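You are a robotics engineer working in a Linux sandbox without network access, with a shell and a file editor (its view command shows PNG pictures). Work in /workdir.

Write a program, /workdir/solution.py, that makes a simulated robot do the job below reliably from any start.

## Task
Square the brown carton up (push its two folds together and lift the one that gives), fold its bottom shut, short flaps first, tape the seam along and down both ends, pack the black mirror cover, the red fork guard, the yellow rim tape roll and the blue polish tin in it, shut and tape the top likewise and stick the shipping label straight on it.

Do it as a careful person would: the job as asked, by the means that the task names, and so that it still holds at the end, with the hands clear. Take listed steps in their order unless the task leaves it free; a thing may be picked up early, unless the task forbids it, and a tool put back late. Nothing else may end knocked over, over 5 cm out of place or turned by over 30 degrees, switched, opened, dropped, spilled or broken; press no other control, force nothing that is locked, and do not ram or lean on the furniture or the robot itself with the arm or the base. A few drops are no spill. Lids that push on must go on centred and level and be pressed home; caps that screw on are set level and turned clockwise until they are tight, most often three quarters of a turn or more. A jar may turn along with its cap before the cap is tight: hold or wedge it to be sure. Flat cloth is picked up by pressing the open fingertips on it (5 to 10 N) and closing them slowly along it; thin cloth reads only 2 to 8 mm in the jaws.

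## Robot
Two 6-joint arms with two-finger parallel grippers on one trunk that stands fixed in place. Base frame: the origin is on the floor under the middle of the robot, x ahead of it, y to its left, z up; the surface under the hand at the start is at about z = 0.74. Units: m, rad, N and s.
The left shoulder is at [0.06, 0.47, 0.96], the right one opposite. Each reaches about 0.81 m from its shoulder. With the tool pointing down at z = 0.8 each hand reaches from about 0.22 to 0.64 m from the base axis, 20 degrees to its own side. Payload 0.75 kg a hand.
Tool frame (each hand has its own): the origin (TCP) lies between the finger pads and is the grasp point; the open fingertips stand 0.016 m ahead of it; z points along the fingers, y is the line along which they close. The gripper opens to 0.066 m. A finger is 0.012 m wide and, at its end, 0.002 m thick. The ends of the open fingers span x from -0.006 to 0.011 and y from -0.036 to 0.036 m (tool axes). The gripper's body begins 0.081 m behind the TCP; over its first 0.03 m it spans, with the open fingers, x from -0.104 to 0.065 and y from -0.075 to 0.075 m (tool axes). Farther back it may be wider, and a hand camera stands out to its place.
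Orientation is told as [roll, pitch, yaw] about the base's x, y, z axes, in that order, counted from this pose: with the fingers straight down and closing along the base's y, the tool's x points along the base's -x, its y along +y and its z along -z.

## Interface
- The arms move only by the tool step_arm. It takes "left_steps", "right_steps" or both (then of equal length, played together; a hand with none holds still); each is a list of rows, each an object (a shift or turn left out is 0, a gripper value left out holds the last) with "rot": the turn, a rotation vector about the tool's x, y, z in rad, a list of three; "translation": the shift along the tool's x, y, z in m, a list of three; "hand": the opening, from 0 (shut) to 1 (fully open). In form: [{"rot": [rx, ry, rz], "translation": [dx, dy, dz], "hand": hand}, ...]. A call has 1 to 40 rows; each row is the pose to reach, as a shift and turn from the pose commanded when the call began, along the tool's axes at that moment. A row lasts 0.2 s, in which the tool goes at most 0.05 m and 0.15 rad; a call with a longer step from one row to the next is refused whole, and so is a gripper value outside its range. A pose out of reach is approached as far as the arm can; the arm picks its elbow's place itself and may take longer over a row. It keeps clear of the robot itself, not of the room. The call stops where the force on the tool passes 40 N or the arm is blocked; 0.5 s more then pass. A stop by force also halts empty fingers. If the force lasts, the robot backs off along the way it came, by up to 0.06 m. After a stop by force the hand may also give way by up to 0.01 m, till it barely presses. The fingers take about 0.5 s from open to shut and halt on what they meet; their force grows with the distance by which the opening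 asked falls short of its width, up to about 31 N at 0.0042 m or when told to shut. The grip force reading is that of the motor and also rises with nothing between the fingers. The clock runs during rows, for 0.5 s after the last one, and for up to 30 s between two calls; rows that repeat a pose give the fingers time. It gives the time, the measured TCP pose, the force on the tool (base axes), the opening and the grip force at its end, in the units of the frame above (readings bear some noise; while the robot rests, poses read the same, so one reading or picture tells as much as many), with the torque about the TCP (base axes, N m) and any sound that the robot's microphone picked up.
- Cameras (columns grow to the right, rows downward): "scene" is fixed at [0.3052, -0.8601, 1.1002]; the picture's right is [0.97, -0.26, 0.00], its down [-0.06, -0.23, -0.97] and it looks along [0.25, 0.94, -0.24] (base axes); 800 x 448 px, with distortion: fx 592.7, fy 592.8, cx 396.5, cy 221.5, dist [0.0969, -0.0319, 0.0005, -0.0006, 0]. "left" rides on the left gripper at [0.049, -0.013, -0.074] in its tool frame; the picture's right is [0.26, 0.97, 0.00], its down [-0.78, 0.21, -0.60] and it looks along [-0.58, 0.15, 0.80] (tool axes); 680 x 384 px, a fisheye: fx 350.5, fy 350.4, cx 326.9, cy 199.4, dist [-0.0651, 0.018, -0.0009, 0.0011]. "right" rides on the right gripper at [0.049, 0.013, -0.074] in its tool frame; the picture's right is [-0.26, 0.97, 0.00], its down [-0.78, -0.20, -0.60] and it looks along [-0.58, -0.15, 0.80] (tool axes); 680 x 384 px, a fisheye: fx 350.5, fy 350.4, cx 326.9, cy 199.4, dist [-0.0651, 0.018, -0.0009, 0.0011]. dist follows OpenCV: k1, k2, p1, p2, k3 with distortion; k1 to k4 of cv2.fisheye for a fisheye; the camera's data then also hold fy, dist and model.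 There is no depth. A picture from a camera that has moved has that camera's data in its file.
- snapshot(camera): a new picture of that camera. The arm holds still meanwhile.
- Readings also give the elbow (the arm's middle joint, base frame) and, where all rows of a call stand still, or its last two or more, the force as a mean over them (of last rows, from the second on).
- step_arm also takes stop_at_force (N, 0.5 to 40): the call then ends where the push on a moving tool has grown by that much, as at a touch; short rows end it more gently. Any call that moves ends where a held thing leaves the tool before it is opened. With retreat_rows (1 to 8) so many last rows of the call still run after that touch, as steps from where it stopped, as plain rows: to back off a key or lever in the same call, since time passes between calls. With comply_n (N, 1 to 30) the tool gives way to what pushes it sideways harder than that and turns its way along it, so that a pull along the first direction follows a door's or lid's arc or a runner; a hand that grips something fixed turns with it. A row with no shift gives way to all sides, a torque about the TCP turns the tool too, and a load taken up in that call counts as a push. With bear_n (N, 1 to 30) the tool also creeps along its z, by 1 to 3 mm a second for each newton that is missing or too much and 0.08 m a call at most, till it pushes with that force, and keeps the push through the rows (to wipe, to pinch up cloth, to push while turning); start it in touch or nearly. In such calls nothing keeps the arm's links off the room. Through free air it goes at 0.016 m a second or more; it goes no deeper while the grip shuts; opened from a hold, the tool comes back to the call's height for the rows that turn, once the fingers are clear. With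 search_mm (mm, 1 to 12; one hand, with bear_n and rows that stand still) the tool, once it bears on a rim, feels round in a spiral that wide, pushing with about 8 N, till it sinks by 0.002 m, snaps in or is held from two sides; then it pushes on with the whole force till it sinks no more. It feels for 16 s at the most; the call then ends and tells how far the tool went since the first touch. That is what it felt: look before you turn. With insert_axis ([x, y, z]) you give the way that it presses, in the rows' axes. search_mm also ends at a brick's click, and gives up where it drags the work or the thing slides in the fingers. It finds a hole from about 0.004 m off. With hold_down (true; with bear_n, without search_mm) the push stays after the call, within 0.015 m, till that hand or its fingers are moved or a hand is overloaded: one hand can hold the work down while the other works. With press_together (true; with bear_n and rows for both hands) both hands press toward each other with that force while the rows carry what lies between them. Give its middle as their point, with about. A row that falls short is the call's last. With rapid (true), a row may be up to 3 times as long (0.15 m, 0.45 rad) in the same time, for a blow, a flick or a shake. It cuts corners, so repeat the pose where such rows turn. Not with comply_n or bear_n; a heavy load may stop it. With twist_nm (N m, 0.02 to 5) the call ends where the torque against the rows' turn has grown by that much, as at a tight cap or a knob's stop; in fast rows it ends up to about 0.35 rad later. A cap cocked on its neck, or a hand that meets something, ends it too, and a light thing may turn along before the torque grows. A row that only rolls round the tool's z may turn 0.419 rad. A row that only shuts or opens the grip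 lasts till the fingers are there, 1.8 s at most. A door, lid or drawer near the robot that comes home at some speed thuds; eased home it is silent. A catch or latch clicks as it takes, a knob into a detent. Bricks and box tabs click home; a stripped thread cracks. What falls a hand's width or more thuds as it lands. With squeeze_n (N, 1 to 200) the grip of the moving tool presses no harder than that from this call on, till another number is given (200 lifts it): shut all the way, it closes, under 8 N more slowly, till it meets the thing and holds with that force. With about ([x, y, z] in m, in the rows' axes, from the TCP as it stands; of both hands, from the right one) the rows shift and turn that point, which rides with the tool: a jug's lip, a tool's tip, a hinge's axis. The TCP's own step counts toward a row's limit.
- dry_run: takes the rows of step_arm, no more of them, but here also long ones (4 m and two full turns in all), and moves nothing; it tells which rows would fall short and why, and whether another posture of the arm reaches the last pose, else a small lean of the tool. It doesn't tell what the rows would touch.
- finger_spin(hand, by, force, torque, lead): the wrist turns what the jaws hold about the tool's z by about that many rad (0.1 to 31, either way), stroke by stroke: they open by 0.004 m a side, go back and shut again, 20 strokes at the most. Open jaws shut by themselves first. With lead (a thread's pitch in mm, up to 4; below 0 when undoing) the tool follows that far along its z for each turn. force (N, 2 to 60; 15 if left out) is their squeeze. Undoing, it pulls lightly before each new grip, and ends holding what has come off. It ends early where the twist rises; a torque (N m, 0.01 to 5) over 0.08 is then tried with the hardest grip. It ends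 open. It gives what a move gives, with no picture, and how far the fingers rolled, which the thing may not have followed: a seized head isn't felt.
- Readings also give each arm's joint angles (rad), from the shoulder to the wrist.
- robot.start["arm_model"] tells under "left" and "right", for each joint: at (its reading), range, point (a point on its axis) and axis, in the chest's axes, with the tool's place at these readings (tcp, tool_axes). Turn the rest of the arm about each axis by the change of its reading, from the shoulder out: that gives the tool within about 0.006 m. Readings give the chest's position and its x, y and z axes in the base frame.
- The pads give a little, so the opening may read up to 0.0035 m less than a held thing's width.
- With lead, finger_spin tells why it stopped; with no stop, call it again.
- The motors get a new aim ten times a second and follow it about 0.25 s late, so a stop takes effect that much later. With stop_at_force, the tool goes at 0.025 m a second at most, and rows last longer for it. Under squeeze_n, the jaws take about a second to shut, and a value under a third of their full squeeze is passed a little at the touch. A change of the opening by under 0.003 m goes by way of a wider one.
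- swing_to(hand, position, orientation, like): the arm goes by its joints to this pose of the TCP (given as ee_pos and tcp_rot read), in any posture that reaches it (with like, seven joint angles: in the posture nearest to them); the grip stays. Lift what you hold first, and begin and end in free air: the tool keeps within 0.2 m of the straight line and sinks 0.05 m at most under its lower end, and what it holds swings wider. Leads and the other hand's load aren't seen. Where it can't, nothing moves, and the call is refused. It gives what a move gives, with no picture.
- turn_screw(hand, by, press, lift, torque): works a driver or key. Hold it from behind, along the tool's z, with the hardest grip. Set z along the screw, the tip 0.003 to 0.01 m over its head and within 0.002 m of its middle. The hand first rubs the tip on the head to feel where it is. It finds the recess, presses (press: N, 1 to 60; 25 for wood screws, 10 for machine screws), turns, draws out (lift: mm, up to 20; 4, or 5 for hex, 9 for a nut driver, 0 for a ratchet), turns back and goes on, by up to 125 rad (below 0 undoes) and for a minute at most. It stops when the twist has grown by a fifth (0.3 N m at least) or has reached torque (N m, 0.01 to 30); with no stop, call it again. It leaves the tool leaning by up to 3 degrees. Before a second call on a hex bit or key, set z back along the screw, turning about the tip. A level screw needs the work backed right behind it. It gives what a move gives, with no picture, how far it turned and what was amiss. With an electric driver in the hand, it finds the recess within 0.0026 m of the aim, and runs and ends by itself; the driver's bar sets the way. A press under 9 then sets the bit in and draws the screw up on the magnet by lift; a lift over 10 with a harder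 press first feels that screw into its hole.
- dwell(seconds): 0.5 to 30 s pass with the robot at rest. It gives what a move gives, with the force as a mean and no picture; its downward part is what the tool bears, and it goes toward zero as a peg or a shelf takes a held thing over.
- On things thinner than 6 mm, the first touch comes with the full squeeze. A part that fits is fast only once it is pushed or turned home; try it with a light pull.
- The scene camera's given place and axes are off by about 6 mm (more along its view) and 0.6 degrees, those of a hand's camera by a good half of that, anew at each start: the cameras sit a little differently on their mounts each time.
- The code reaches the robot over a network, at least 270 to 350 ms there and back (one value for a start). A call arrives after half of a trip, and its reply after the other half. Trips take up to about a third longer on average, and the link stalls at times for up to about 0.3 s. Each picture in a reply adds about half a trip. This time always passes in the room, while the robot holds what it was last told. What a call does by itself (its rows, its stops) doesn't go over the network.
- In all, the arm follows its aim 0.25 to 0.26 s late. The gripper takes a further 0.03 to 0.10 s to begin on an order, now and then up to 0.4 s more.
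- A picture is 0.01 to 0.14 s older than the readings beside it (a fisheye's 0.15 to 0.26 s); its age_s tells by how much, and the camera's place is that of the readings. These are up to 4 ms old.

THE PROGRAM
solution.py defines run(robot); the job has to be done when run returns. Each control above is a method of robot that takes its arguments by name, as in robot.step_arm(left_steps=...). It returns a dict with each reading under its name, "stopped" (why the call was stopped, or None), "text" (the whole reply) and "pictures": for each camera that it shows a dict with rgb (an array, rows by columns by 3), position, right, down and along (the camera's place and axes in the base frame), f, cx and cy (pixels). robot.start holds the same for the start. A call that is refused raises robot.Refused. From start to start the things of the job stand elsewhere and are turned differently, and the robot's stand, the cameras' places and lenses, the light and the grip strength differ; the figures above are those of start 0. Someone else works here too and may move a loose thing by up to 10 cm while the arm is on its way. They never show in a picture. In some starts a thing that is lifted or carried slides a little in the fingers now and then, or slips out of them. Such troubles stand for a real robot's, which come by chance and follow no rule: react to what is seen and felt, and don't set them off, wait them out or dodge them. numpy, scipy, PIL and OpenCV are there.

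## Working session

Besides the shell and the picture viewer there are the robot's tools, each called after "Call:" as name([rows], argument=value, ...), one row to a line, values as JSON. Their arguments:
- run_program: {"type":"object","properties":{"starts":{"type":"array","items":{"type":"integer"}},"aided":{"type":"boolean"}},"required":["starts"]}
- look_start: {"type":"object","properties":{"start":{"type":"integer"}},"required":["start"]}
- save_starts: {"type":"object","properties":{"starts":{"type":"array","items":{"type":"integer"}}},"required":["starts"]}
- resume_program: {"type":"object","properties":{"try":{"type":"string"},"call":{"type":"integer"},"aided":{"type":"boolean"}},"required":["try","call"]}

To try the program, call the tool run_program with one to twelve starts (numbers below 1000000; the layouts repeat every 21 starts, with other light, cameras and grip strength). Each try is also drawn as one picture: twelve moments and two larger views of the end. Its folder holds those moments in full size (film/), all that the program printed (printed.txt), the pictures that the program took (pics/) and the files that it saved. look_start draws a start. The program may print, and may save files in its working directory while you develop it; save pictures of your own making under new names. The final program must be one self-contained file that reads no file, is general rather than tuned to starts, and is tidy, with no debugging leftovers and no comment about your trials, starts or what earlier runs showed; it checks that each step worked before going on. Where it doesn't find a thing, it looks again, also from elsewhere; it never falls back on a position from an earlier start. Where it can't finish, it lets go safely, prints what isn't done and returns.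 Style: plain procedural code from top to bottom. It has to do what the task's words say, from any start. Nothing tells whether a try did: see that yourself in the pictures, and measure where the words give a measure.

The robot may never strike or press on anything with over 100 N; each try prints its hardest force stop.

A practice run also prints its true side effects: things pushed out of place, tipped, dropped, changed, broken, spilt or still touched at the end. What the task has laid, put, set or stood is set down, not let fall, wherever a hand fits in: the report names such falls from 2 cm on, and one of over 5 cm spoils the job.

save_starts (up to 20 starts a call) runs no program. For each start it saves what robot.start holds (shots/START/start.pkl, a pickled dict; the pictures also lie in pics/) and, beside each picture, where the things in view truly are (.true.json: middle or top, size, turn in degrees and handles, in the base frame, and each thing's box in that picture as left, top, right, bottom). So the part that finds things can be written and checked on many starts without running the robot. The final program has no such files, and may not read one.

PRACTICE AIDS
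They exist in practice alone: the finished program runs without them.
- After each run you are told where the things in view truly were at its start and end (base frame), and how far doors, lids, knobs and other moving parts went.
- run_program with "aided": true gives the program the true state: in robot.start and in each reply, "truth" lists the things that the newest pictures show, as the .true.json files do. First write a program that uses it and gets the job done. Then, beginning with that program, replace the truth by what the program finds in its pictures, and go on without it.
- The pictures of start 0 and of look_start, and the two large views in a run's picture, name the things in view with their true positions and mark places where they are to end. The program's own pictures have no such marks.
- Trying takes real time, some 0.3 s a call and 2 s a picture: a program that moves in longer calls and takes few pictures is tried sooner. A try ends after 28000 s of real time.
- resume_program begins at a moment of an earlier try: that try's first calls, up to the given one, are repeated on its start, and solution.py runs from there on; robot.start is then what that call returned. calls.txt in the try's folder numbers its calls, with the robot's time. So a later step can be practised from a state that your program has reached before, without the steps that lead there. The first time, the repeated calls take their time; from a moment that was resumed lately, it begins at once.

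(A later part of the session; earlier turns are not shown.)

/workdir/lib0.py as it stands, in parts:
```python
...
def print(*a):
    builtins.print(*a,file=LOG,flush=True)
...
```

```bash
cd /workdir; cat src/b_vision.py; cat src/z_dev.py; cat cals.py
```

```text
# ---------------------------------------------------------------- cameras

def nominal_mount(hand):
    s = SIDE[hand]
    along = unit(vec(-0.577, 0.153 * s, 0.802))
    right = unit(np.cross(np.cross(along, vec(0.256 * s, 0.9666, 0)), along))
    return vec(0.0487, -0.0128 * s, -0.0738), np.column_stack([right, np.cross(along, right), along])


def mount(hand, error):
    p, R = nominal_mount(hand)
    return p + error[:3], from_rotvec(error[3:]) @ R


def camera_pose(view, offset, mount_error):
    p, R = forward(view.hand, view.joints + offset)
    at, axes = mount(view.hand, mount_error)
    return p + R @ at, R @ axes


def look(hand):
    """A picture from a hand's camera, with its true pose and its colours relative to the table's green."""
    picture = state.robot.snapshot(camera=hand)["pictures"][hand]
    at, axes = nominal_mount(hand)
    R = Rotation.from_matrix(np.column_stack([picture["right"], picture["down"], picture["along"]])).as_matrix() @ axes.T
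    view = SimpleNamespace(hand=hand, lens=picture, joints=inverse(hand, (picture["position"] - R @ at, R), read_joints(hand)))
    view.pose = camera_pose(view, state.arm[hand].offset, state.arm[hand].mount)
    view.rgb = cv2.GaussianBlur(picture["rgb"].astype(np.float32), (0, 0), 0.8)
    logs = np.log(cv2.GaussianBlur(view.rgb, (0, 0), 0.9) + 4)
    tone = np.dstack([logs[..., 0] - logs[..., 1], logs[..., 2] - logs[..., 1], logs[..., 1]])
    if hand not in state.white:
        green = (tone[..., 0] < -0.1) & (tone[..., 1] < -0.04) & (view.rgb[..., 1] > 45)
        state.white[hand] = np.median(tone[green], axis=0)
    view.tone = tone - state.white[hand].astype(np.float32)
    return view


def is_table(tone):
    return (np.hypot(tone[..., 0], tone[..., 1]) < 0.13) & (tone[..., 2] > -1.0)


def is_card(tone):
    return (tone[..., 0] > 0.37) & (tone[..., 0] < 0.66) & (tone[..., 1] < -0.05) & (tone[..., 1] > -0.4)


def project(view, points, pose=None):
    p, R = pose or view.pose
    c, k = view.lens, view.lens["dist"]
    Q = (np.atleast_2d(points) - p) @ R
    r = np.hypot(Q[:, 0], Q[:, 1]) + 1e-12
    t = np.arctan2(r, Q[:, 2])
    t2 = np.minimum(t * t, 2.5)
    s = t * (1 + t2 * (k[0] + t2 * (k[1] + t2 * (k[2] + t2 * k[3])))) / r
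    return np.column_stack([Q[:, 0] * s * c["f"] + c["cx"], Q[:, 1] * s * c["fy"] + c["cy"]])


def rays(view, pixels):
    c, k = view.lens, view.lens["dist"]
    pixels = np.atleast_2d(pixels)
    x, y = (pixels[:, 0] - c["cx"]) / c["f"], (pixels[:, 1] - c["cy"]) / c["fy"]
    t = d = np.hypot(x, y) + 1e-12
    for _ in range(10):
        t = d / (1 + t ** 2 * (k[0] + t ** 2 * (k[1] + t ** 2 * (k[2] + t ** 2 * k[3]))))
    return np.column_stack([x / d * np.sin(t), y / d * np.sin(t), np.cos(t)]) @ view.pose[1].T


def on_level(view, pixels, z):
    d = rays(view, pixels)
    return view.pose[0] + d * ((z - view.pose[0][2]) / np.minimum(d[:, 2], -1e-3))[:, None]


def sample(image, pixels, outside=0.0):
    """Picture values at an array of pixels (rows by columns by 2)."""
    pixels = pixels.astype(np.float32)
    return cv2.remap(image, pixels[..., 0], pixels[..., 1], cv2.INTER_LINEAR, borderValue=(outside,) * 3)


def dotted(lines, spacing=0.006):
    """Points along lines (from, to, outward) with each point's direction and outward side."""
    parts = []
    for a, b, out in lines:
        n = max(3, int(np.linalg.norm(b - a) / spacing))
        parts.append((np.linspace(a, b, n), np.tile(unit(b - a), (n, 1)), np.tile(out, (n, 1))))
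    return [np.concatenate(column) for column in zip(*parts)]


def find_edges(view, dots, reach, strength, pose=None):
    """Seek the edge across each dot, up to `reach` pixels away. Gives its pixel, its normal and whether it was found.

    strength(rgb, tone) scores each place of the profiles, which run outward in half pixels."""
    points, along, out = dots
    middle = project(view, points, pose)
    normal = (project(view, points + along * 1e-4, pose) - middle)[:, ::-1] * vec(1, -1)
    normal /= np.linalg.norm(normal, axis=1, keepdims=True) + 1e-12
    normal *= np.where(((project(view, points + out * 1e-4, pose) - middle) * normal).sum(1) < 0, -1, 1)[:, None]
    steps = np.arange(-reach - 8, reach + 8.1, 0.5)
    pixels = middle[:, None] + normal[:, None] * steps[None, :, None]
    score = strength(sample(view.rgb, pixels), sample(view.tone, pixels, -9.0))
    k, best = np.arange(len(points)), score[:, 16:-16].argmax(1) + 16
    a, b, c = score[k, best - 1], score[k, best], score[k, best + 1]
    fine = np.where((a > 0) & (c > 0), np.clip((a - c) / np.minimum(2 * (a - 2 * b + c), -1e-6), -1, 1), 0)
    return middle + normal * (steps[best] + 0.5 * fine)[:, None], normal, b > 1


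def misfit(view, points, edges, pose=None):
    pixels, normal, found = edges
    return ((project(view, points, pose) - pixels) * normal).sum(1) * found


def ahead(profiles, pixels):
    """The profiles' values so many pixels farther out."""
    return np.roll(profiles, -int(2 * pixels), axis=1)


def fall(profiles):
    return ahead(profiles, -1) - ahead(profiles, 1)


def card_on_table(rgb, tone):
    card, table = is_card(tone), is_table(tone)
    return fall(rgb[..., 0]) / 10 * (ahead(card, -3) & ahead(card, -5) & (ahead(table, 3) | ahead(table, 6)))


def finger_edge(rgb, tone):
    light = rgb.max(2)
    return -fall(light) / 8 * (ahead(tone[..., 2], -3) < -0.55)


# ---------------------------------------------------------------- calibration

def finger_dots():
    """Outline of the open fingertips, in the tool frame."""
    lines = []
    for s in (1, -1):
        back, a, b, pad = (vec(x, y * s, z) for x, y, z in ((0.014, 0.0487, -0.012), (0.0094, 0.0331, 0.016),
                                                          (-0.001, 0.033, 0.016), (-0.0116, 0.0359, -0.014)))
        lines += [(0.8 * a + 0.2 * b, 0.2 * a + 0.8 * b, vec(0, -s, 1)), (0.9 * b + 0.1 * pad, pad, vec(-1, -s, 0)),
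                  (0.9 * a + 0.1 * back, back, vec(1, 0, 0.5))]
    return dotted(lines, 0.0015)


def flat_dots(place):
    """Outline of the flat carton's upper face; place is (x, y, heading from its right fold to its left)."""
    lines = [(vec(-0.1795, -0.045, 0.0128), vec(-0.1795, 0.045, 0.0128), -X)]
    for s in (1, -1):
        lines += [(vec(0.173, 0.123 * s, 0.0075), vec(0.037, 0.123 * s, 0.012), Y * s),
                  (vec(0.023, 0.1266 * s, 0.0128), vec(-0.17, 0.1266 * s, 0.0128), Y * s),
                  (vec(0.1785, 0.055 * s, 0.0072), vec(0.1785, 0.118 * s, 0.0072), X),
                  (vec(-0.1756, 0.058 * s, 0.0128), vec(-0.1756, 0.12 * s, 0.0128), -X)]
    points, along, out = (a @ spin_z(np.radians(place[2])).T for a in dotted(lines))
    return points + vec(place[0], place[1], TABLE), along, out


def survey(views, test, z, cell=0.005):
    """A map of the table at height z: +1 where `test` holds, -1 where bare table shows. Rows go along x."""
    xs, ys = np.arange(0.05, 0.85, cell), np.arange(-0.55, 0.7, cell)
    grid = np.dstack([*np.meshgrid(xs, ys, indexing="ij"), np.full((len(xs), len(ys)), z)])
    votes = np.zeros(grid.shape[:2], np.float32)
    for view in views:
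        tone = sample(view.tone, project(view, grid.reshape(-1, 3)).reshape(len(xs), len(ys), 2), -9.0)
        votes += test(tone).astype(np.float32) - is_table(tone)
    return np.sign(votes), grid


def rough_flat(views):
    """Where the flat carton lies, to a centimetre or two, or None."""
    votes, grid = survey(views, is_card, TABLE + 0.01)
    span = np.arange(-56, 57) * 0.005
    dx, dy = np.meshgrid(span, span, indexing="ij")
    best = (0.3, None)
    for angle in range(30, 151, 3):
        a, b = unit(turn(Z, angle) @ X)[:2]
        beyond = np.maximum(np.abs(dx * a + dy * b) - 0.179, np.abs(dy * a - dx * b) - 0.125)
        kernel = (beyond < 0) - 0.7 * ((beyond > 0) & (beyond < 0.03))
        score = cv2.filter2D(votes, -1, (kernel / (beyond < 0).sum()).astype(np.float32), borderType=cv2.BORDER_CONSTANT)
        i, j = np.unravel_index(score.argmax(), score.shape)
        if score[i, j] > best[0]:
            best = (score[i, j], vec(grid[i, j, 0], grid[i, j, 1], angle))
    return best[1]


def facing(hand, R, target, distance):
    """The tool pose with axes R whose camera looks at `target`, drawn toward the shoulder till it is in reach."""
    at, axes = nominal_mount(hand)
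    pose = placed(at + axes[:, 2] * distance, R, target)
    home = vec(0.33, 0.33 * SIDE[hand], 1.0)
    for t in np.linspace(0, 1, 21):
        trial = pose[0] + (home - pose[0]) * t, R
        if joint_room(inverse(hand, trial)) > 0.1:
            break
    return trial


def park(hand):
    move(hand, (vec(0.3, 0.42 * SIDE[hand], 1.04), DOWN))


def mount_shift(views):
    """How the camera sits on its hand, from the fingertips' outline in the mean of the pictures."""
    mean = SimpleNamespace(lens=views[0].lens, rgb=np.mean([v.rgb for v in views], 0), tone=np.mean([v.tone for v in views], 0))
    dots, error = finger_dots(), np.zeros(6)
    for reach in (25, 14, 6, 3):
        edges = find_edges(mean, dots, reach, finger_edge, mount(views[0].hand, error))
        error = least_squares(lambda e: np.r_[misfit(mean, dots[0], edges, mount(views[0].hand, e)), e[:3] / 0.002, e[3:] / 0.003],
                              error, loss="soft_l1").x
    return error, lambda e: misfit(mean, dots[0], edges, mount(views[0].hand, e))


def fit_arms(views, place):
    """Joint offsets, camera mounts and the flat carton's place from pictures of it. Also gives each picture's fit."""
    fingers = {hand: mount_shift([v for v in views if v.hand == hand]) for hand in SIDE}
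    part = {"left": slice(3, 15), "right": slice(15, 27)}
    spread = np.r_[np.radians([0.6, 0.6, 0.6, 2.5, 1.5, 3.0]), [0.004] * 3, [0.006] * 3]
    x = np.r_[place, np.zeros(6), fingers["left"][0], np.zeros(6), fingers["right"][0]]

    def pose(view, x):
        return camera_pose(view, x[part[view.hand]][:6], x[part[view.hand]][6:])

    def errors(x):
        points = flat_dots(x[:3])[0]
        return np.concatenate([misfit(v, points, e, pose(v, x)) * 0.5 for v, e in zip(views, edges)]
                              + [np.r_[fingers[hand][1](x[part[hand]][6:]), x[part[hand]] / spread] for hand in SIDE])

    for reach in (45, 25, 12, 5, 3):
        dots = flat_dots(x[:3])
        edges = [find_edges(v, dots, reach, card_on_table, pose(v, x)) for v in views]
        x = least_squares(errors, x, loss="soft_l1", f_scale=max(1.0, reach / 10), max_nfev=8,
                          x_scale=np.r_[0.01, 0.01, 1, spread, spread]).x
    dots = flat_dots(x[:3])
    edges = [find_edges(v, dots, 20, card_on_table, pose(v, x)) for v in views]
    fits = [(np.abs(misfit(v, dots[0], e, pose(v, x)))[e[2]] < 2.5).sum() / max(e[2].sum(), 20) for v, e in zip(views, edges)]
    return x[:3], {hand: x[part[hand]] for hand in SIDE}, np.array(fits)


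def overview():
    """Pictures of the whole table from above."""
    views = []
    for y, yaw in ((0.36, 0), (0.2, -35)):
        go({hand: [(vec(0.38, y * s, 1.06), turn(Z, yaw * s) @ turn(Y, 25) @ DOWN)] for hand, s in SIDE.items()}, rest=1)
        views += [look(hand) for hand in SIDE]
    return views


def calibrate():
    """Learn the arms' true joint angles and camera mounts from the flat carton. Gives the carton's place."""
    for hand in SIDE:
        swing(hand, (vec(0.33, 0.36 * SIDE[hand], 1.06), DOWN))
    for _ in range(3):
        place = rough_flat(overview())
        if place is None:
            continue
        views = []
        for hand, s in SIDE.items():
            park("right" if hand == "left" else "left")
            for lean, pitch, roll in ((55, 0, -20), (50, -15, -90), (20, 15, -80), (5, 20, 0), (30, 0, 50), (60, 10, 60)):
                R = turn(X, -lean * s) @ turn(Y, pitch) @ DOWN @ turn(Z, roll * s)
                pose = facing(hand, R, vec(place[0], place[1], TABLE), 0.33)
                move(hand, (np.maximum(pose[0], vec(0.24, -1, 0.89)), R), rest=1)
                views.append(look(hand))
        park("right")
        place, arms, fits = fit_arms(views, place)
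        if fits.min() > 0.6:
            for hand in SIDE:
                arm = state.arm[hand]
                arm.offset, arm.mount = arms[hand][:6], arms[hand][6:]
                arm.target = arm.target + arm.offset
            return place
    raise Trouble("the flat carton was not found")


# ================= DEV ONLY
import builtins, pickle, time
np.set_printoptions(precision=3, suppress=True, linewidth=170)
LOG = open('log.txt', 'w') if __name__ != 'dev' else None
def log(*a):
    builtins.print(*a, file=LOG, flush=True)
DEV = SimpleNamespace(n=0, verbose=True, pics=[], servo=[])
class Spy:
    def __init__(self, robot): self.r = robot; self.start = robot.start; self.Refused = robot.Refused
    def __getattr__(self, name):
        def call(**kw):
            r = getattr(self.r, name)(**kw); DEV.n += 1; DEV.last = r
            keep={k:v for k,v in vars(state).items() if k not in ('robot','reply') and not k.startswith('view')}
            pickle.dump(keep,open('state_%d.pkl'%(BASE+DEV.n),'wb'))
            extra = [l for l in r['text'].split('\n') if not l.startswith(('t:', 'left_', 'right_', 'chest', 'left joints', 'right joints', 'taken', 'stops so far'))]
            if getattr(DEV,'quiet',0): extra=[l for l in extra if not l.startswith('heard')]
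            if extra and name != 'snapshot': log('   !! #%d' % (BASE+DEV.n), extra)
            return r
        return call
def truth(r=None):
    return {t['name'].replace('brown carton ', ''): t for t in (r or DEV.last).get('truth', [])}
def show(tag='', what=('wall', 'flap', 'carton', 'gun'), hands='lr'):
    out = []
    for n, t in sorted(truth().items()):
        if not any(w in n for w in what) or "leaflet" in n: continue
        if 'now' in t: out.append('%s %d' % (''.join(w[0] for w in n.split()).upper(), t['now']))
        else: out.append('%s %s y%d t%s' % (n.split()[-1], t.get('centre', t.get('top')), t['yaw'], t.get('tilt')))
    hs = []
    for h in SIDE:
        if h[0] in hands: hs.append('%s e%s F%s w%.0f' % (h[0].upper(), ((where(h)[0] - aim(h)[0]) * 1000).round(0).astype(int), np.round(state.reply[h + '_ft_force']).astype(int), width(h) * 1000))
    log('#%d %s' % (BASE+DEV.n, tag), ' '.join(hs), '|', ', '.join(out))
def snap(c='scene'):
    return state.robot.snapshot(camera=c)
def set_cal(cal):
    for h in SIDE:
        a = state.arm[h]; a.offset, a.mount = np.radians(cal[h][:6]), np.array(cal[h][6:]) / 1000; a.target = a.target + a.offset
def get_cal():
    return {h: np.r_[np.degrees(state.arm[h].offset), state.arm[h].mount * 1000].round(2).tolist() for h in SIDE}

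_play=play
def play(c,g,o):
    r=_play(c,g,o)
    if r:
        for h in c:
            a=state.arm[h]; DEV.servo.append((h,read_joints(h),inverse(h,a.command,a.target),a.way.copy(),np.r_[state.reply[h+'_ft_force'],state.reply[h+'_moment']]))
        pickle.dump(DEV.servo,open('servo.pkl','wb'))
    return r
_look=look
def look(hand):
    v=_look(hand); DEV.pics.append(dict(n=DEV.n,hand=hand,pose=v.pose,joints=v.joints,lens={k:x for k,x in v.lens.items()},truth=DEV.last.get('truth',[]),white=state.white[hand],hands={h:where(h) for h in SIDE},widths={h:width(h) for h in SIDE}))
    pickle.dump(DEV.pics[-1],open('view%03d.pkl'%DEV.n,'wb'))
    return v
def load_view(f):
    d=pickle.load(open(f,'rb')); v=SimpleNamespace(**d)
    v.rgb = cv2.GaussianBlur(v.lens["rgb"].astype(np.float32), (0, 0), 0.8)
    logs = np.log(cv2.GaussianBlur(v.rgb, (0, 0), 0.9) + 4)
    v.tone = (np.dstack([logs[..., 0] - logs[..., 1], logs[..., 2] - logs[..., 1], logs[..., 1]])-v.white).astype(np.float32)
    v.T={t['name'].replace('brown carton ', ''): t for t in v.truth}
    return v
def cs(d): return np.cos(np.radians(d)),np.sin(np.radians(d))
def theta():
    T=truth()
    for n in ('right wall','left wall'):
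        if n in T: return T[n]['now']
    return 180-T['back wall']['now'] if 'back wall' in T else -1
def tips(opening):
    return np.array([[x,s*(0.033*opening+t),0.016] for x in(-0.001,0.0094) for s in(1,-1) for t in (0,0.002)])
def onfloor(point,R,p,opening):
    """point above p, lowest fingertip corner at p's height"""
    pose=placed(point,R,p); low=(tips(opening)@R.T)[:,2].min()+pose[0][2]
    return pose[0]+Z*(p[2]-low),R

SAVED=None; BASE=0
def resume(robot):
    begin(Spy(robot)); DEV.last=robot.start
    if SAVED: vars(state).update(pickle.loads(SAVED))
    else: set_cal(CAL[3][0])
def compliance(hand,q=None):
    q=state.arm[hand].target if q is None else q
    p=forward(hand,q)[0]; J=np.array([forward(hand,q+1e-5*e)[0]-p for e in np.eye(6)]).T/1e-5
    return J@np.diag(1/STIFFNESS)@J.T
CAL={11:({'left':[1.05,0.37,-0.61,-2.57,-0.49,1.34,0.97,-1.52,1.82,3.51,-2.94,-1.37],'right':[-0.58,-0.06,-0.37,1.85,0.61,0.28,0.91,-1.44,4.12,-1.28,-4.73,-6.04]},[0.302,0.104,90.75]),
3:({'left':[-0.76,0.2,-0.32,-0.03,1.28,-1.99,-3.09,0.24,1.33,-8.44,-11.84,1.98],'right':[0.74,0.21,-0.37,0.5,-2.14,1.9,-0.84,-1.07,-3.13,2.68,-0.42,-4.31]},[0.381,0.074,90.9]),
6:({'left':[0.37,-0.08,0.39,-2.58,0.96,3.9,1.88,-0.67,-2.62,-0.43,1.41,-4.27],'right':[0.68,0.59,-1.08,0.24,-0.48,-0.6,-1.86,-0.82,-1.94,-6.53,-0.53,1.11]},[0.449,0.033,92.8])}
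def boot(robot, need=None):
    begin(Spy(robot)); DEV.last=robot.start
    k=need
    cal,place=CAL[k]
    for hand in SIDE: swing(hand, (vec(0.33, 0.36 * SIDE[hand], 1.06), DOWN))
    set_cal(cal)
    return vec(*place)
def which(robot):
    t=truth(robot.start)['brown carton']; c=np.array(t['centre'])+0.075*turn(Z,t['yaw'])@X
    return min(CAL,key=lambda k:np.linalg.norm(np.array(CAL[k][1][:2])-c[:2]))
```

```bash
cd /workdir; cat ex_lib.py; cat exp.py
```

```text
def square(place,top=93):
    c=vec(place[0],place[1],TABLE); u=turn(Z,place[2])@X; n=turn(Z,-90)@u
    A=c+0.179*u; C=c-0.179*u
    def H(s,p,el,F=0*Z): return (*placed(vec(-0.001,0,0.016),tool_axes(-s*u*cs(el)[0]-Z*cs(el)[1],s*u),p),F)
    a0=A+0.005*u+0.004*Z; c0=C+0.005*u+0.0075*Z
    go({'left':[H(1,a0+0.12*Z,67),H(1,a0+0.02*Z,67)],'right':[H(-1,c0-0.015*u+0.12*Z,62),H(-1,c0-0.015*u+0.02*Z,62)]},{'left':0.75,'right':0.75})
    go({'left':[H(1,a0,67,-2*Z)],'right':[H(-1,c0-0.015*u,62)]},pace=0.008); show('down',())
    go({'left':[H(1,a0,67,-2*Z),H(1,a0,67,-6*u-2*Z)],'right':[H(-1,c0,62),H(-1,c0,62,6*u)]},pace=0.008)
    def st(t,load=1):
        B=c0-0.0075*Z+u*(0.15*max(cs(t)[0],0)+0.01*cs(t)[1])
        a=B+0.21*u+Z*np.interp(t,[15,30,70,105],[0.004,0.007,0.011,0.04]); k=B+0.15*(-cs(t)[0]*u+cs(t)[1]*Z)+0.002*Z
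        F=unit(k-a)*min(16,4/cs(t)[1])*load
        return H(1,a,np.interp(t,[20,70,105],[67,48,25]),F-Z*np.interp(t,[10,30],[1,0])),H(-1,k,np.interp(t,[10,20,40,60,80,105],[62,66,76,83,89,92]),-F)
    def both(*ts,load=1):
        P=[st(t,load) for t in ts]
        go({'left':[p[0] for p in P],'right':[p[1] for p in P]},pace=0.012,rest=1); snap(); show('arc'+str(ts[-1]),('wall','carton'))
    both(8,15,20,30)
    both(40,50,60,70,80)
    both(top)
    go({h:[shifted(aim(h),s*0.03*u+0.01*Z),shifted(aim(h),s*0.05*u+0.1*Z)] for h,s in SIDE.items()}); snap(); show('free',('wall','carton'))
def hug(s,u,p,phi,e,F=0,extra=0*Z):
    """hand s on the wall whose outward normal is s*u; closing axis turned by phi about u, leaning by e"""
    T=turn(u,phi); w=T@-Z
    R=tool_axes(-s*u*cs(e)[0]+w*cs(e)[1],-s*u*cs(e)[1]-w*cs(e)[0])
    tip=vec(np.interp(e,[-5,5],[-0.001,0.0094]),0,0.016)
    return (*placed(tip,R,p),-s*u*F+extra)
def diag(t): return np.sqrt(0.21**2+0.15**2+2*0.21*0.15*cs(t)[0])
def diamond(M,line,t,flip,e,F):
    """line: unit vector from right fold to left fold"""
    w=turn(line,flip)@unit(np.cross(line,np.cross(line,Z)))
    return {h:(*placed(vec(-0.001,0,0.016),tool_axes(-s*line*cs(e)[0]+w*cs(e)[1],s*line*cs(e)[1]+w*cs(e)[0]),M+s*line*(diag(t)/2-0.003)),-s*line*F) for h,s in SIDE.items()}
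def G(tag,*Ps,what=('wall','carton'),**k):
    go({h:[p[h] for p in Ps] for h in SIDE},**k); snap(); show(tag,what)
def tipgap():
    a,b=[where(h)[0]+where(h)[1]@vec(-0.001,0,0.016) for h in SIDE]; return np.linalg.norm(a-b)
def crack(place,shift=0.018):
    c=vec(place[0],place[1],TABLE); u=turn(Z,place[2])@X; n=turn(Z,-90)@u; c=c-shift*n
    A=c+0.179*u; C=c-0.179*u
    def H(s,p,el,F=0*Z): return (*placed(vec(-0.001,0,0.016),tool_axes(-s*u*cs(el)[0]-Z*cs(el)[1],s*u),p),F)
    a0=A+0.005*u+0.004*Z; c0=C+0.005*u+0.0075*Z
    go({'left':[H(1,a0+0.12*Z,67),H(1,a0+0.02*Z,67)],'right':[H(-1,c0-0.015*u+0.12*Z,62),H(-1,c0-0.015*u+0.02*Z,62)]},{'left':0.75,'right':0.75})
    go({'left':[H(1,a0,67,-2*Z)],'right':[H(-1,c0-0.015*u,62)]},pace=0.008); show('down',())
    go({'left':[H(1,a0,67,-2*Z),H(1,a0,67,-6*u-2*Z)],'right':[H(-1,c0,62),H(-1,c0,62,6*u)]},pace=0.008)
    def st(t,load=1):
        B=c0-0.0075*Z+u*(0.15*max(cs(t)[0],0)+0.01*cs(t)[1])
        a=B+0.21*u+Z*np.interp(t,[15,30,70,105],[0.004,0.007,0.011,0.04]); k=B+0.15*(-cs(t)[0]*u+cs(t)[1]*Z)+0.002*Z
        F=unit(k-a)*min(16,4/cs(t)[1])*load
        return {'left':H(1,a,np.interp(t,[20,70,105],[67,48,25]),F-Z*np.interp(t,[10,30],[1,0])),'right':H(-1,k,np.interp(t,[10,20,40,60,80,105],[62,66,76,83,89,92]),-F)}
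    G('arc30',*[st(t) for t in (8,15,20,30)],pace=0.012,rest=1); log('gap',tipgap(),diag(theta()))
    return c,u,n
GUN_EL=52
GUN_TOOL=(vec(-0.036,-0.015,-0.003),tool_axes(vec(cs(GUN_EL)[0],0,-cs(GUN_EL)[1]),X))
ROLLER=vec(0.1415,-0.049,0)
def gunpose(p,d,al,F=0*Z):
    """roller centre at p, travelling along d, handle leaning ahead by al"""
    hub=np.cross(Z,d); a=-d*cs(al)[1]-Z*cs(al)[0]; Rg=np.column_stack([a,np.cross(hub,a),hub])
    t=p+Rg@(GUN_TOOL[0]-ROLLER); w=3.7*Z
    return t,Rg@GUN_TOOL[1],np.r_[F+w,np.cross(p-t,F)+np.cross(Rg@(vec(0.03,0,0)-GUN_TOOL[0]),w)]
def box():
    T=truth(); P={k:np.array(T[k]['centre']) for k in ('left wall','right wall','back wall','brown carton') if k in T}
    if 'left wall' in P and 'right wall' in P: c=(P['left wall']+P['right wall'])/2; u=unit(P['left wall']-P['right wall'])
    else: raise Trouble('no truth')
    return c,u
def flap_pose(H,out,beta,r,e,F=0):
    f=-out*cs(beta)[1]+Z*cs(beta)[0]; m=out*cs(beta)[0]+Z*cs(beta)[1]
    R=tool_axes(-out*cs(e)[0]-Z*cs(e)[1],out*cs(e)[1]-Z*cs(e)[0])
    x=0.0094 if beta>e else -0.001
    return (*placed(vec(x,0,0.016),R,H+(r+0.0094-x)*f+0.0035*m),-m*F)
def gun_fit():
    """gun frame in tool frame from truth -> sets GUN_TOOL"""
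    global GUN_TOOL
    t=truth().get('red tape gun')
    if not t: log('no gun'); return
    p,R=where('right'); c=np.array(t['centre']); v=R.T@(c-np.array(t['handles'][0]))
    b=np.array([0,1.0,0])*np.sign(v[1]); a=unit(v*vec(1,0,1)); Rg=np.column_stack([a,b,np.cross(a,b)])
    GUN_TOOL=(-Rg.T@R.T@(c-p),Rg.T)
    log('   gun el %.1f skew %.1f'%(np.degrees(np.arctan2(a[0],a[2])),np.degrees(np.arcsin(v@b/np.linalg.norm(v)))),(GUN_TOOL[0]*1000).round(1),'roller',p+R@Rg@(ROLLER-GUN_TOOL[0]))

def gun_true():
    t=truth().get('red tape gun')
    if not t: return None
    p,R=where('right'); c=np.array(t['centre']); v=unit(c-np.array(t['handles'][0]))
    b0=R[:,1]*np.sign(R[:,1]@v); hub=unit(np.cross(v,b0)); a=turn(hub,-10.5)@v
    Rg=np.column_stack([a,np.cross(hub,a),hub]); at=R.T@a
    return c+Rg@ROLLER,np.degrees(np.arctan2(at[0],at[2])),np.degrees(np.arcsin(a@b0)),np.degrees(np.arcsin(hub[2]))
def hugp(s,c,ax,phi,e,F=0,gap=0,load=0):
    u=turn(Z,ax)@X; up=turn(u,phi)@Z
    R=tool_axes(-s*u*cs(e)[0]-up*cs(e)[1],up*cs(e)[0]-s*u*cs(e)[1])
    return (*placed(vec(0.0042+0.0052*np.clip(e/10,-1,1),0,0.016),R,c+s*u*(0.0785+gap)),-s*u*F+load*Z)
def both(f,*a,**k): return {h:f(s,*a,**k) for h,s in SIDE.items()}
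def splay_pose(s,c,n,beta,r,el,F=0,hinge=0.8455):
    out=s*n; f=out*cs(beta)[1]+Z*cs(beta)[0]; m=out*cs(beta)[0]-Z*cs(beta)[1]
    R=tool_axes(-out*cs(el)[0]-Z*cs(el)[1],-out)
    return (*placed(vec(-0.001,0,0.016),R,vec(c[0],c[1],hinge)+out*0.075+r*f),m*F)
def upbox():
    T=truth(); t=T['brown carton']; d=turn(Z,t['yaw'])@X; d=d*np.sign(-d[0]); n=np.cross(d,Z); c=np.array(t['centre'])
    return c-0.0768*n,d,n
def lean_axes(x,lean): return tool_axes(-x*cs(lean)[1]-Z*cs(lean)[0],x)
def high(P,z=1.0): return (vec(P[0][0],P[0][1],z),P[1])
def side_pose(s,H,out,n,beta,r,F=0):
    f=-out*cs(beta)[1]+Z*cs(beta)[0]; m=out*cs(beta)[0]+Z*cs(beta)[1]
    R=turn(np.cross(Z,out),np.interp(beta,[0,90,140],[28,12,0]))@lean_axes(s*n,25)
    return (*placed(vec(0.0094,0.002*np.sign(R[:,1]@-out),0.016),R,H+r*f+0.0035*m),-m*F)
def tape_dev(c,d,g,yaw,detail=True):
    W=('top flap','carton') if c[2]<0.9 else ('bottom flap','carton')
    n=np.cross(d,Z); e=c-d*0.1085; f=c+d*0.1085
    Rg=turn(Z,yaw)
    def pick(el,h=0,a=-0.036): return g+Rg@vec(a,-0.018,-0.006+h),Rg@tool_axes(vec(cs(el)[0],0,-cs(el)[1]),X)
    move('right',high(aim('right')),high(shifted(aim('right'),-0.15*Y)))
    swing('right',pick(80,0.2),pick(80)); move('right',pick(80,0.03),grip=1); move('right',pick(80),pace=0.012)
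    set_grip('right',0,squeeze_n=12)
    move('right',(*pick(80,0.04),2*Z),(*pick(80,0.15),3.7*Z),pace=0.012,rest=2)
    set_grip('right',0,squeeze_n=200); look('right'); gun_fit()
    def L(h,F=0,at=0.06,yaw=0):
        dd=turn(Z,yaw)@d
        return (*placed(vec(0.0094,0,0.016),tool_axes(-dd*cs(50)[0]-Z*cs(50)[1],dd),c+at*d+h*Z),-F*Z)
    def S(h,F=0,y=0.055): return (*placed(vec(0.0094,0,0.016),tool_axes(-n*cs(35)[0]-Z*cs(35)[1],n),c+y*n+h*Z),-F*Z)
    swing('left',shifted(L(0.12),0.05*n),L(0)); move('left',L(0.06),grip=1); move('left',L(0,3),L(0,16),pace=0.012); look('left'); snap(); show('hold',W)
    P=gunpose(e-d*0.04+0.06*Z-0.08*n,d,0); swing('right',P,gunpose(e,d,0),gunpose(f,d,66))
    def step(tag,*P,pace=0.01,fit=False):
        ok=move('right',*P,pace=pace,rest=2); look('left'); snap(); show(tag,W,'r'); look('right')
        p,el,sk,tl=gun_true(); log('      roller d %.0f n %.0f z %.0f  el %.1f skew %.1f tilt %.1f'%((p-e)@d*1e3,(p-e)@n*1e3,(p-e)[2]*1e3,el,sk,tl))
        if fit: gun_fit()
        if not ok: raise Trouble
    A=58
    step('over',gunpose(e-d*0.035+0.03*Z,d,6),pace=0.03,fit=True)
    step('near',gunpose(e-d*0.03-0.058*Z,d,0),pace=0.02)
    step('press',gunpose(e+0.005*d-0.052*Z,d,0,5*d))
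    step('up',gunpose(e+0.005*d-0.004*Z,d,2,5*d))
    step('corner',gunpose(e+0.008*d+0*Z,d,4),gunpose(e+0.008*d+0.018*Z,d,6),gunpose(e+0.018*d+0.016*Z,d,6))
    step('top',gunpose(e+0.02*d+0.012*Z,d,6,1*d-6*Z),gunpose(e+0.08*d+0.012*Z,d,8,-6*Z))
    move('left',L(0),L(0.03,0,0.08),pace=0.01)
    move('left',shifted(L(0.04,0,0.06,-45),0.09*n),S(0.03,0,0.07)); move('left',S(0),S(0,18),pace=0.012); snap(); show('side',W)
    f=f+0.003*n
    step('top',gunpose(e+0.15*d+0.012*Z,d,40,-6*Z),gunpose(f-0.03*d+0.012*Z,d,A,-6*Z),gunpose(f-0.003*d+0.012*Z,d,A,-5*Z))
    step('corner',gunpose(f+0.028*d+0.010*Z,d,A,-1*Z),gunpose(f+0.028*d-0.012*Z,d,A))
    step('down',gunpose(f+0.008*d-0.012*Z,d,A,-5*d),gunpose(f+0.008*d-0.043*Z,d,A,-5*d))
    step('cut',gunpose(f+0.008*d-0.043*Z,d,36,-5*d))
    step('off',gunpose(f+0.035*d-0.043*Z,d,36),gunpose(f+0.035*d+0.04*Z,d,36))
    move('left',S(0),S(0.1,0,0.12))
    move('right',shifted(aim('right'),vec(0.1,-0.25,0.05)))
    move('right',(*pick(70,0.2,-0.04),3.7*Z),(*pick(70,0.11,-0.04),3.7*Z))
    set_grip('right',0,squeeze_n=14)
    move('right',(*pick(72,0.02,-0.04),2*Z),pick(72,0,-0.04),pace=0.01,rest=1)
    set_grip('right',1,squeeze_n=200)
    move('right',pick(72,0.2,-0.04)); snap(); show('done',W+('gun',))

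def aimcam(hand,at,target,x):
    """camera at `at` looking at target, camera side of the tool toward x"""
    p,A=nominal_mount(hand); along=unit(target-at); T=tool_axes(along,x); C=tool_axes(A[:,2],X)
    R=T@C.T; return at-R@p,R
def run(robot):
    resume(robot)
    park('right'); park('left')
    P=aimcam('left',vec(0.55,0.17,1.0),vec(0.73,0.13,0.86),Z); swing('left',P); look('left'); park('left')
    L=vec(0.49,-0.185,0.815)
    for at,x in ((L+vec(-0.02,0,0.16),-X),(L+vec(-0.08,-0.09,0.07),Z),(L+vec(0.0,-0.14,0.03),Z)):
        P=aimcam('right',at,L+0.02*X,x); swing('right',shifted(P,0.08*Z)); move('right',P); look('right'); move('right',shifted(P,0.08*Z))
    log(truth()['shipping label'],truth()['label feeder'])
```

```bash
cd /workdir; ls runs/051*/ runs/051*/pics; cat runs/051*/log.txt; python3 -c "
import json,glob
for k in (0,3,7):
    d=json.load(open(glob.glob('shots/%d/pics/*scene*.true.json'%k)[0]))
    print(k,[t for t in (d if isinstance(d,list) else d['things']) if 'label' in t['name']])
"
```

```text
runs/051_start3/:
calls.txt
film
film.png
log.txt
pics
printed.txt
servo.pkl
solution.py
state_437.pkl
state_438.pkl
state_439.pkl
state_440.pkl
state_441.pkl
state_442.pkl
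state_443.pkl
state_444.pkl
state_445.pkl
view004.pkl
view008.pkl

runs/051_start3/pics:
498_scene.json
498_scene.png
502_left.json
502_left.png
506_right.json
506_right.png
   !! #437 ['right hand out of reach, approached as far as the arm can: row 4 (row 4: joint 6 at its end (1 is at the shoulder); short by 0.004 m and 0.052 rad)']
   !! #441 ['left hand out of reach, approached as far as the arm can: row 7 (row 7: joint 4 at its end (1 is at the shoulder); short by 0.015 m and 0.122 rad)']
0 [{'name': 'shipping label', 'centre': [0.725, -0.276, 0.815], 'size': [0.076, 0.114, 0.0], 'yaw': -78.0, 'tilt': 0, 'foot_top_z': [0.814, 0.816], 'box': [542, 304, 662, 347]}]
3 [{'name': 'shipping label', 'centre': [0.535, -0.185, 0.815], 'size': [0.076, 0.114, 0.0], 'yaw': -90.0, 'tilt': 0, 'foot_top_z': [0.814, 0.816], 'box': [517, 309, 653, 348]}]
7 [{'name': 'shipping label', 'centre': [0.617, -0.238, 0.815], 'size': [0.076, 0.114, 0.0], 'yaw': -116.0, 'tilt': 0, 'foot_top_z': [0.814, 0.816], 'box': [550, 301, 660, 333]}]
```

View /workdir/runs/051_start3/pics/506_right.png

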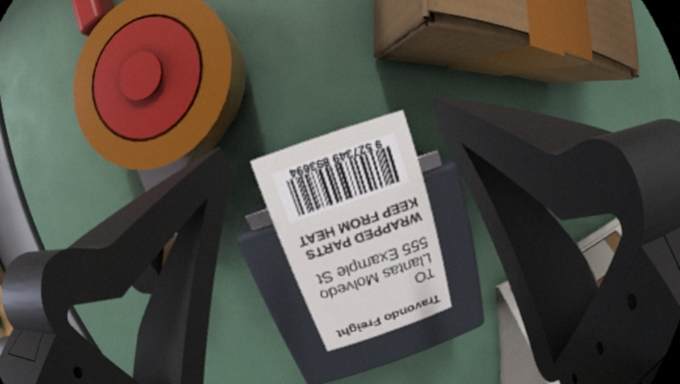

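View /workdir/runs/051_start3/pics/502_left.png

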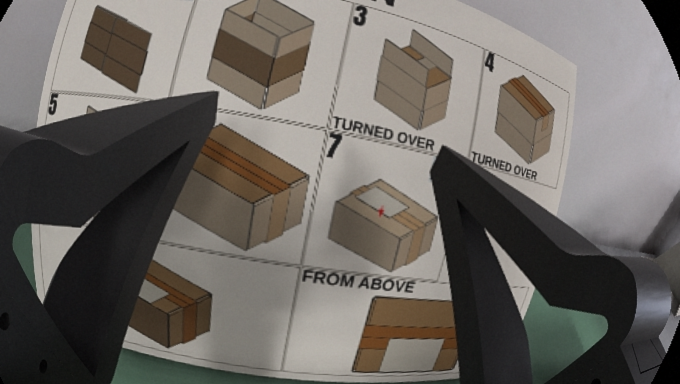

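View /workdir/runs/051_start3/pics/498_scene.png

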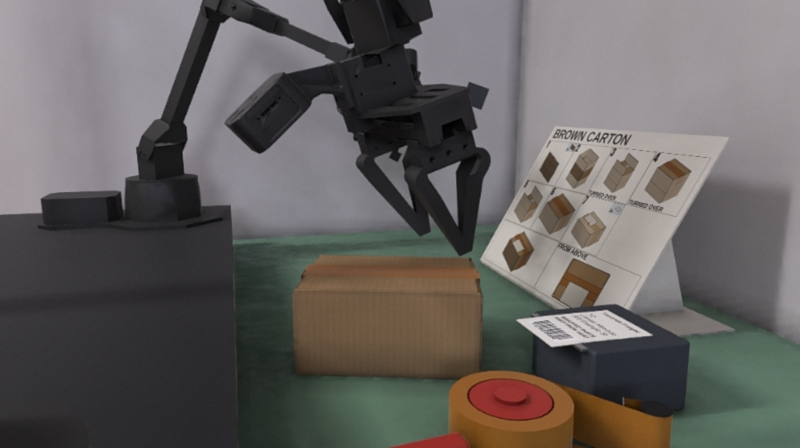

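```bash
cd /workdir; python3 -c "
import cv2,numpy as np
a=cv2.imread('runs/051_start3/pics/502_left.png'); b=cv2.imread('runs/051_start3/pics/498_scene.png')
A=cv2.resize(a[120:384,280:520],None,fx=3,fy=3,interpolation=cv2.INTER_CUBIC)
B=cv2.resize(b[190:322,490:680],None,fx=4,fy=4,interpolation=cv2.INTER_CUBIC)
o=np.zeros((792,720+760,3),np.uint8); o[:,:720]=A; o[:528,720:]=B
cv2.imwrite('tmp/m1.png',o)"; cat start0/pics/000_scene.json | head -30; grep -o '"name": "[^"]*"' shots/3/pics/*scene*.true.json | head -40; cat shots/3/pics/*scene*.true.json | python3 -c "
import json,sys
for t in json.load(sys.stdin): print(t)" | cut -c1-330
```

```text
{"position": [0.3052, -0.8601, 1.1002], "right": [0.9655, -0.2605, 0.0], "down": [-0.0616, -0.2283, -0.9716], "along": [0.2531, 0.9381, -0.2364], "f": 592.7, "cx": 396.5, "cy": 221.5, "fy": 592.8, "dist": [0.0969, -0.0319, 0.0005, -0.0006, 0], "model": "radial", "age_s": 0.071}"name": "brown carton"
"name": "black mirror cover"
"name": "brown carton inside"
"name": "red fork guard"
"name": "yellow rim tape roll"
"name": "blue polish tin"
"name": "shipping label"
"name": "brown carton back bottom flap"
"name": "brown carton right bottom flap"
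"name": "brown carton back wall"
"name": "brown carton right wall"
"name": "brown carton front bottom flap"
"name": "brown carton left bottom flap"
"name": "brown carton back top flap"
"name": "brown carton right top flap"
"name": "brown carton left wall"
time_s
things
```

View /workdir/tmp/m1.png

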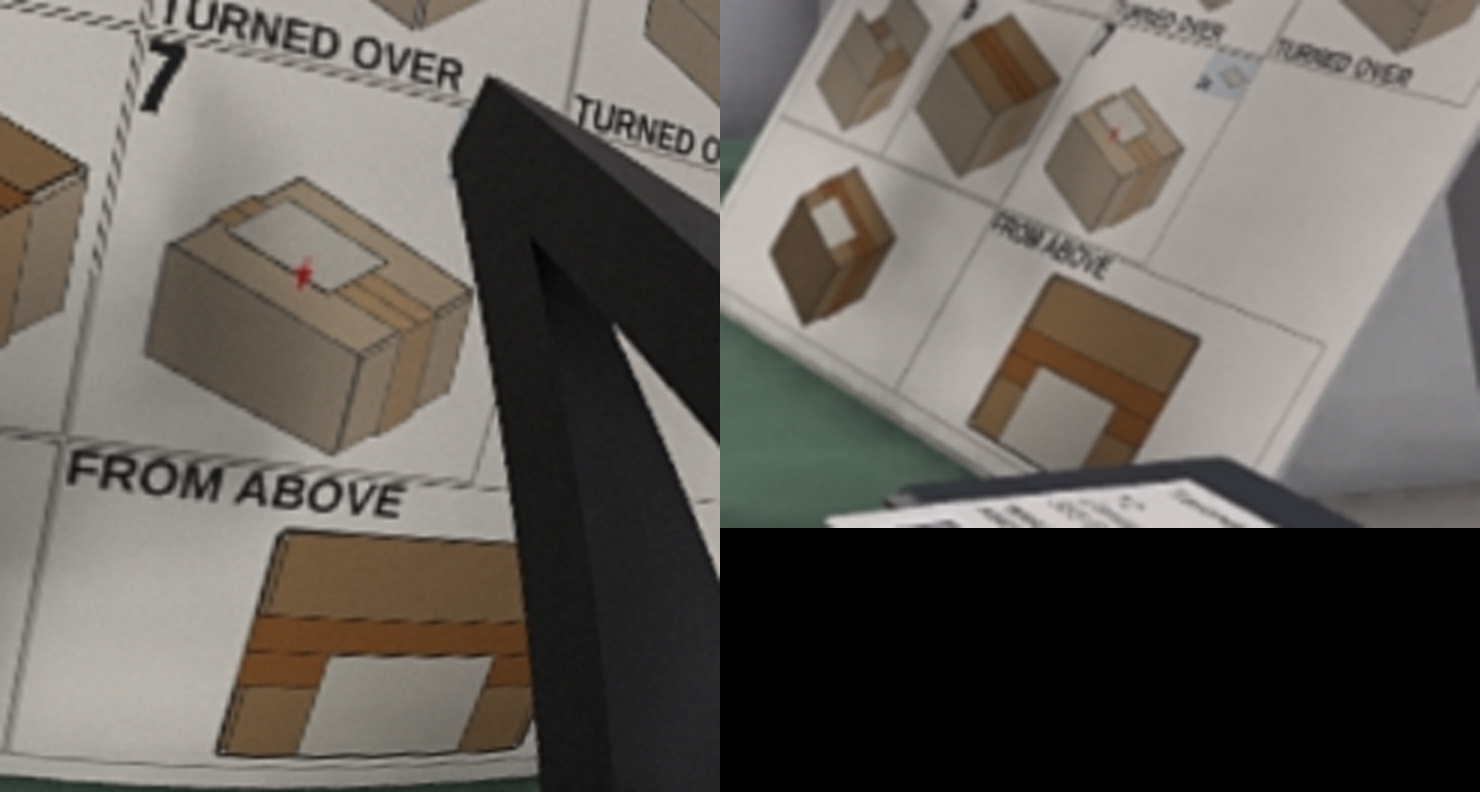

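View /workdir/runs/051_start3/film.png

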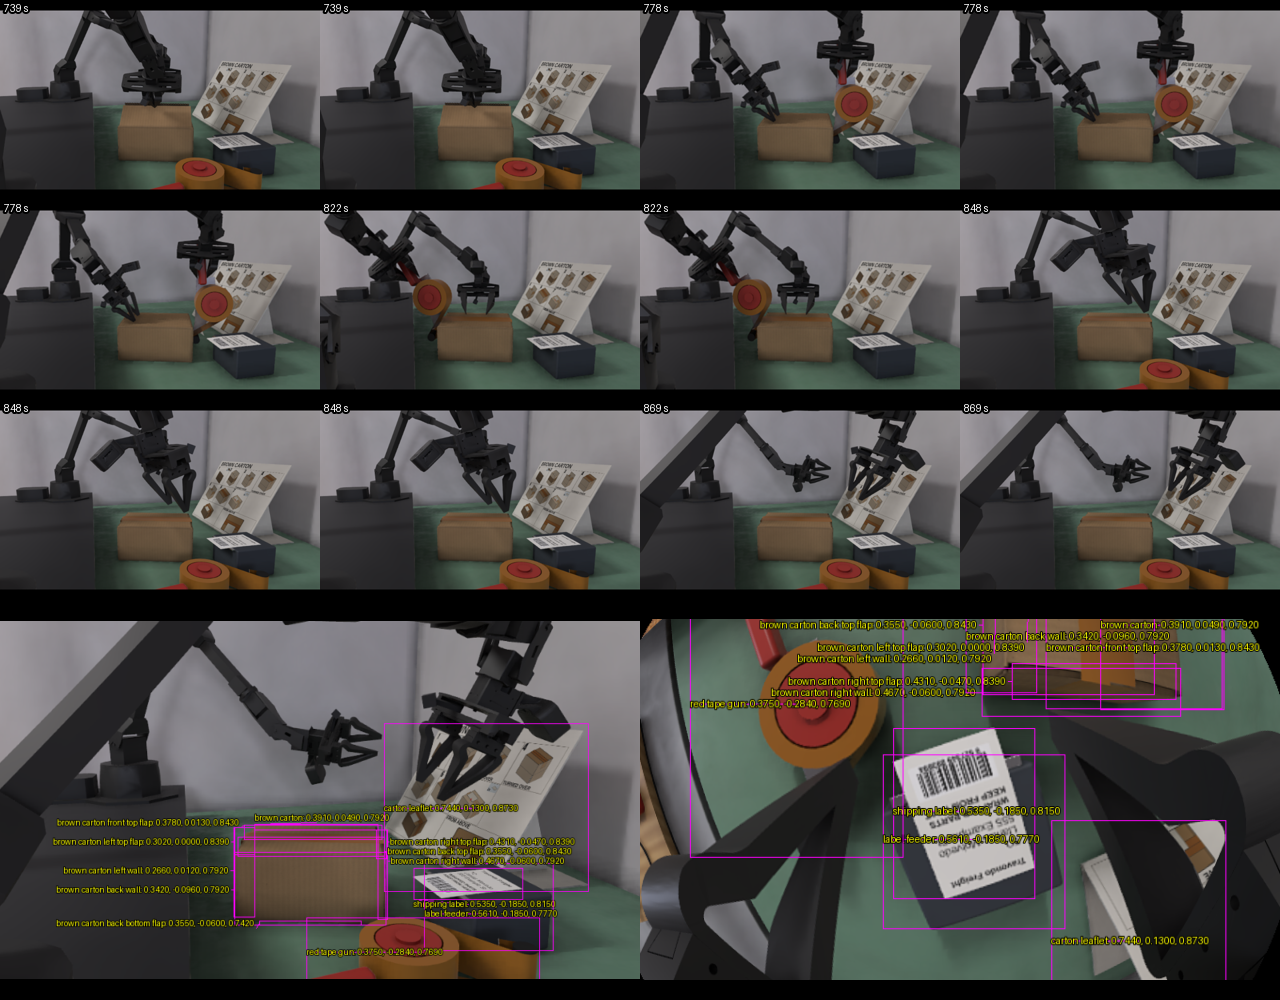

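```bash
cd /workdir; python3 - <<'E'
import json,glob
for k in range(20):
    T={}
    for f in glob.glob('shots/%d/pics/*.true.json'%k):
        for t in json.load(open(f))['things']: T[t['name']]=t
    if k==3: print([ (n,t) for n,t in T.items() if 'inside' in n or 'feeder' in n or 'label' in n or 'leaf' in n or 'gun' in n]); print(list(T))
    g=T.get('red tape gun',{}); l=T['shipping label']; 
    lf=[t for n,t in T.items() if 'leaf' in n]
    print(k,'label',l['centre'][:2],l['yaw'],'gun',g.get('centre'),g.get('yaw'),'leaf',[(t.get('centre',t.get('top')),t['yaw']) for t in lf])
E
```

```text
0 label [0.725, -0.276] -78.0 gun None None leaf []
1 label [0.673, -0.232] -113.0 gun None None leaf []
2 label [0.68, -0.219] -107.0 gun None None leaf []
[('brown carton inside', {'name': 'brown carton inside', 'top': [0.335, 0.145, 0.818], 'size': [0.198, 0.138], 'yaw': -90.0}), ('shipping label', {'name': 'shipping label', 'centre': [0.535, -0.185, 0.815], 'size': [0.076, 0.114, 0.0], 'yaw': -90.0, 'tilt': 0, 'foot_top_z': [0.814, 0.816]})]
['brown carton', 'black mirror cover', 'brown carton inside', 'red fork guard', 'yellow rim tape roll', 'blue polish tin', 'shipping label', 'brown carton back bottom flap', 'brown carton right bottom flap', 'brown carton back wall', 'brown carton right wall', 'brown carton front bottom flap', 'brown carton left bottom flap', 'brown carton back top flap', 'brown carton right top flap', 'brown carton left wall']
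3 label [0.535, -0.185] -90.0 gun None None leaf []
4 label [0.585, -0.235] -90.0 gun None None leaf []
5 label [0.56, -0.274] -100.0 gun None None leaf []
6 label [0.673, -0.23] -87.0 gun None None leaf []
7 label [0.617, -0.238] -116.0 gun None None leaf []
8 label [0.673, -0.221] -116.0 gun None None leaf []
9 label [0.621, -0.235] -85.0 gun [0.382, -0.307, 0.769] 25.0 leaf []
10 label [0.561, -0.272] -87.0 gun [0.356, -0.287, 0.769] 7.0 leaf []
11 label [0.588, -0.155] -86.0 gun [0.376, -0.252, 0.769] 6.0 leaf []
12 label [0.657, -0.249] -58.0 gun None None leaf []
13 label [0.593, -0.215] -70.0 gun None None leaf []
14 label [0.655, -0.244] -125.0 gun None None leaf []
15 label [0.551, -0.213] -97.0 gun None None leaf []
16 label [0.598, -0.277] -96.0 gun [0.409, -0.289, 0.769] 18.0 leaf []
17 label [0.537, -0.187] -92.0 gun None None leaf []
18 label [0.677, -0.231] -101.0 gun [0.422, -0.297, 0.769] 1.0 leaf []
19 label [0.672, -0.184] -108.0 gun [0.426, -0.22, 0.769] 10.0 leaf []
```

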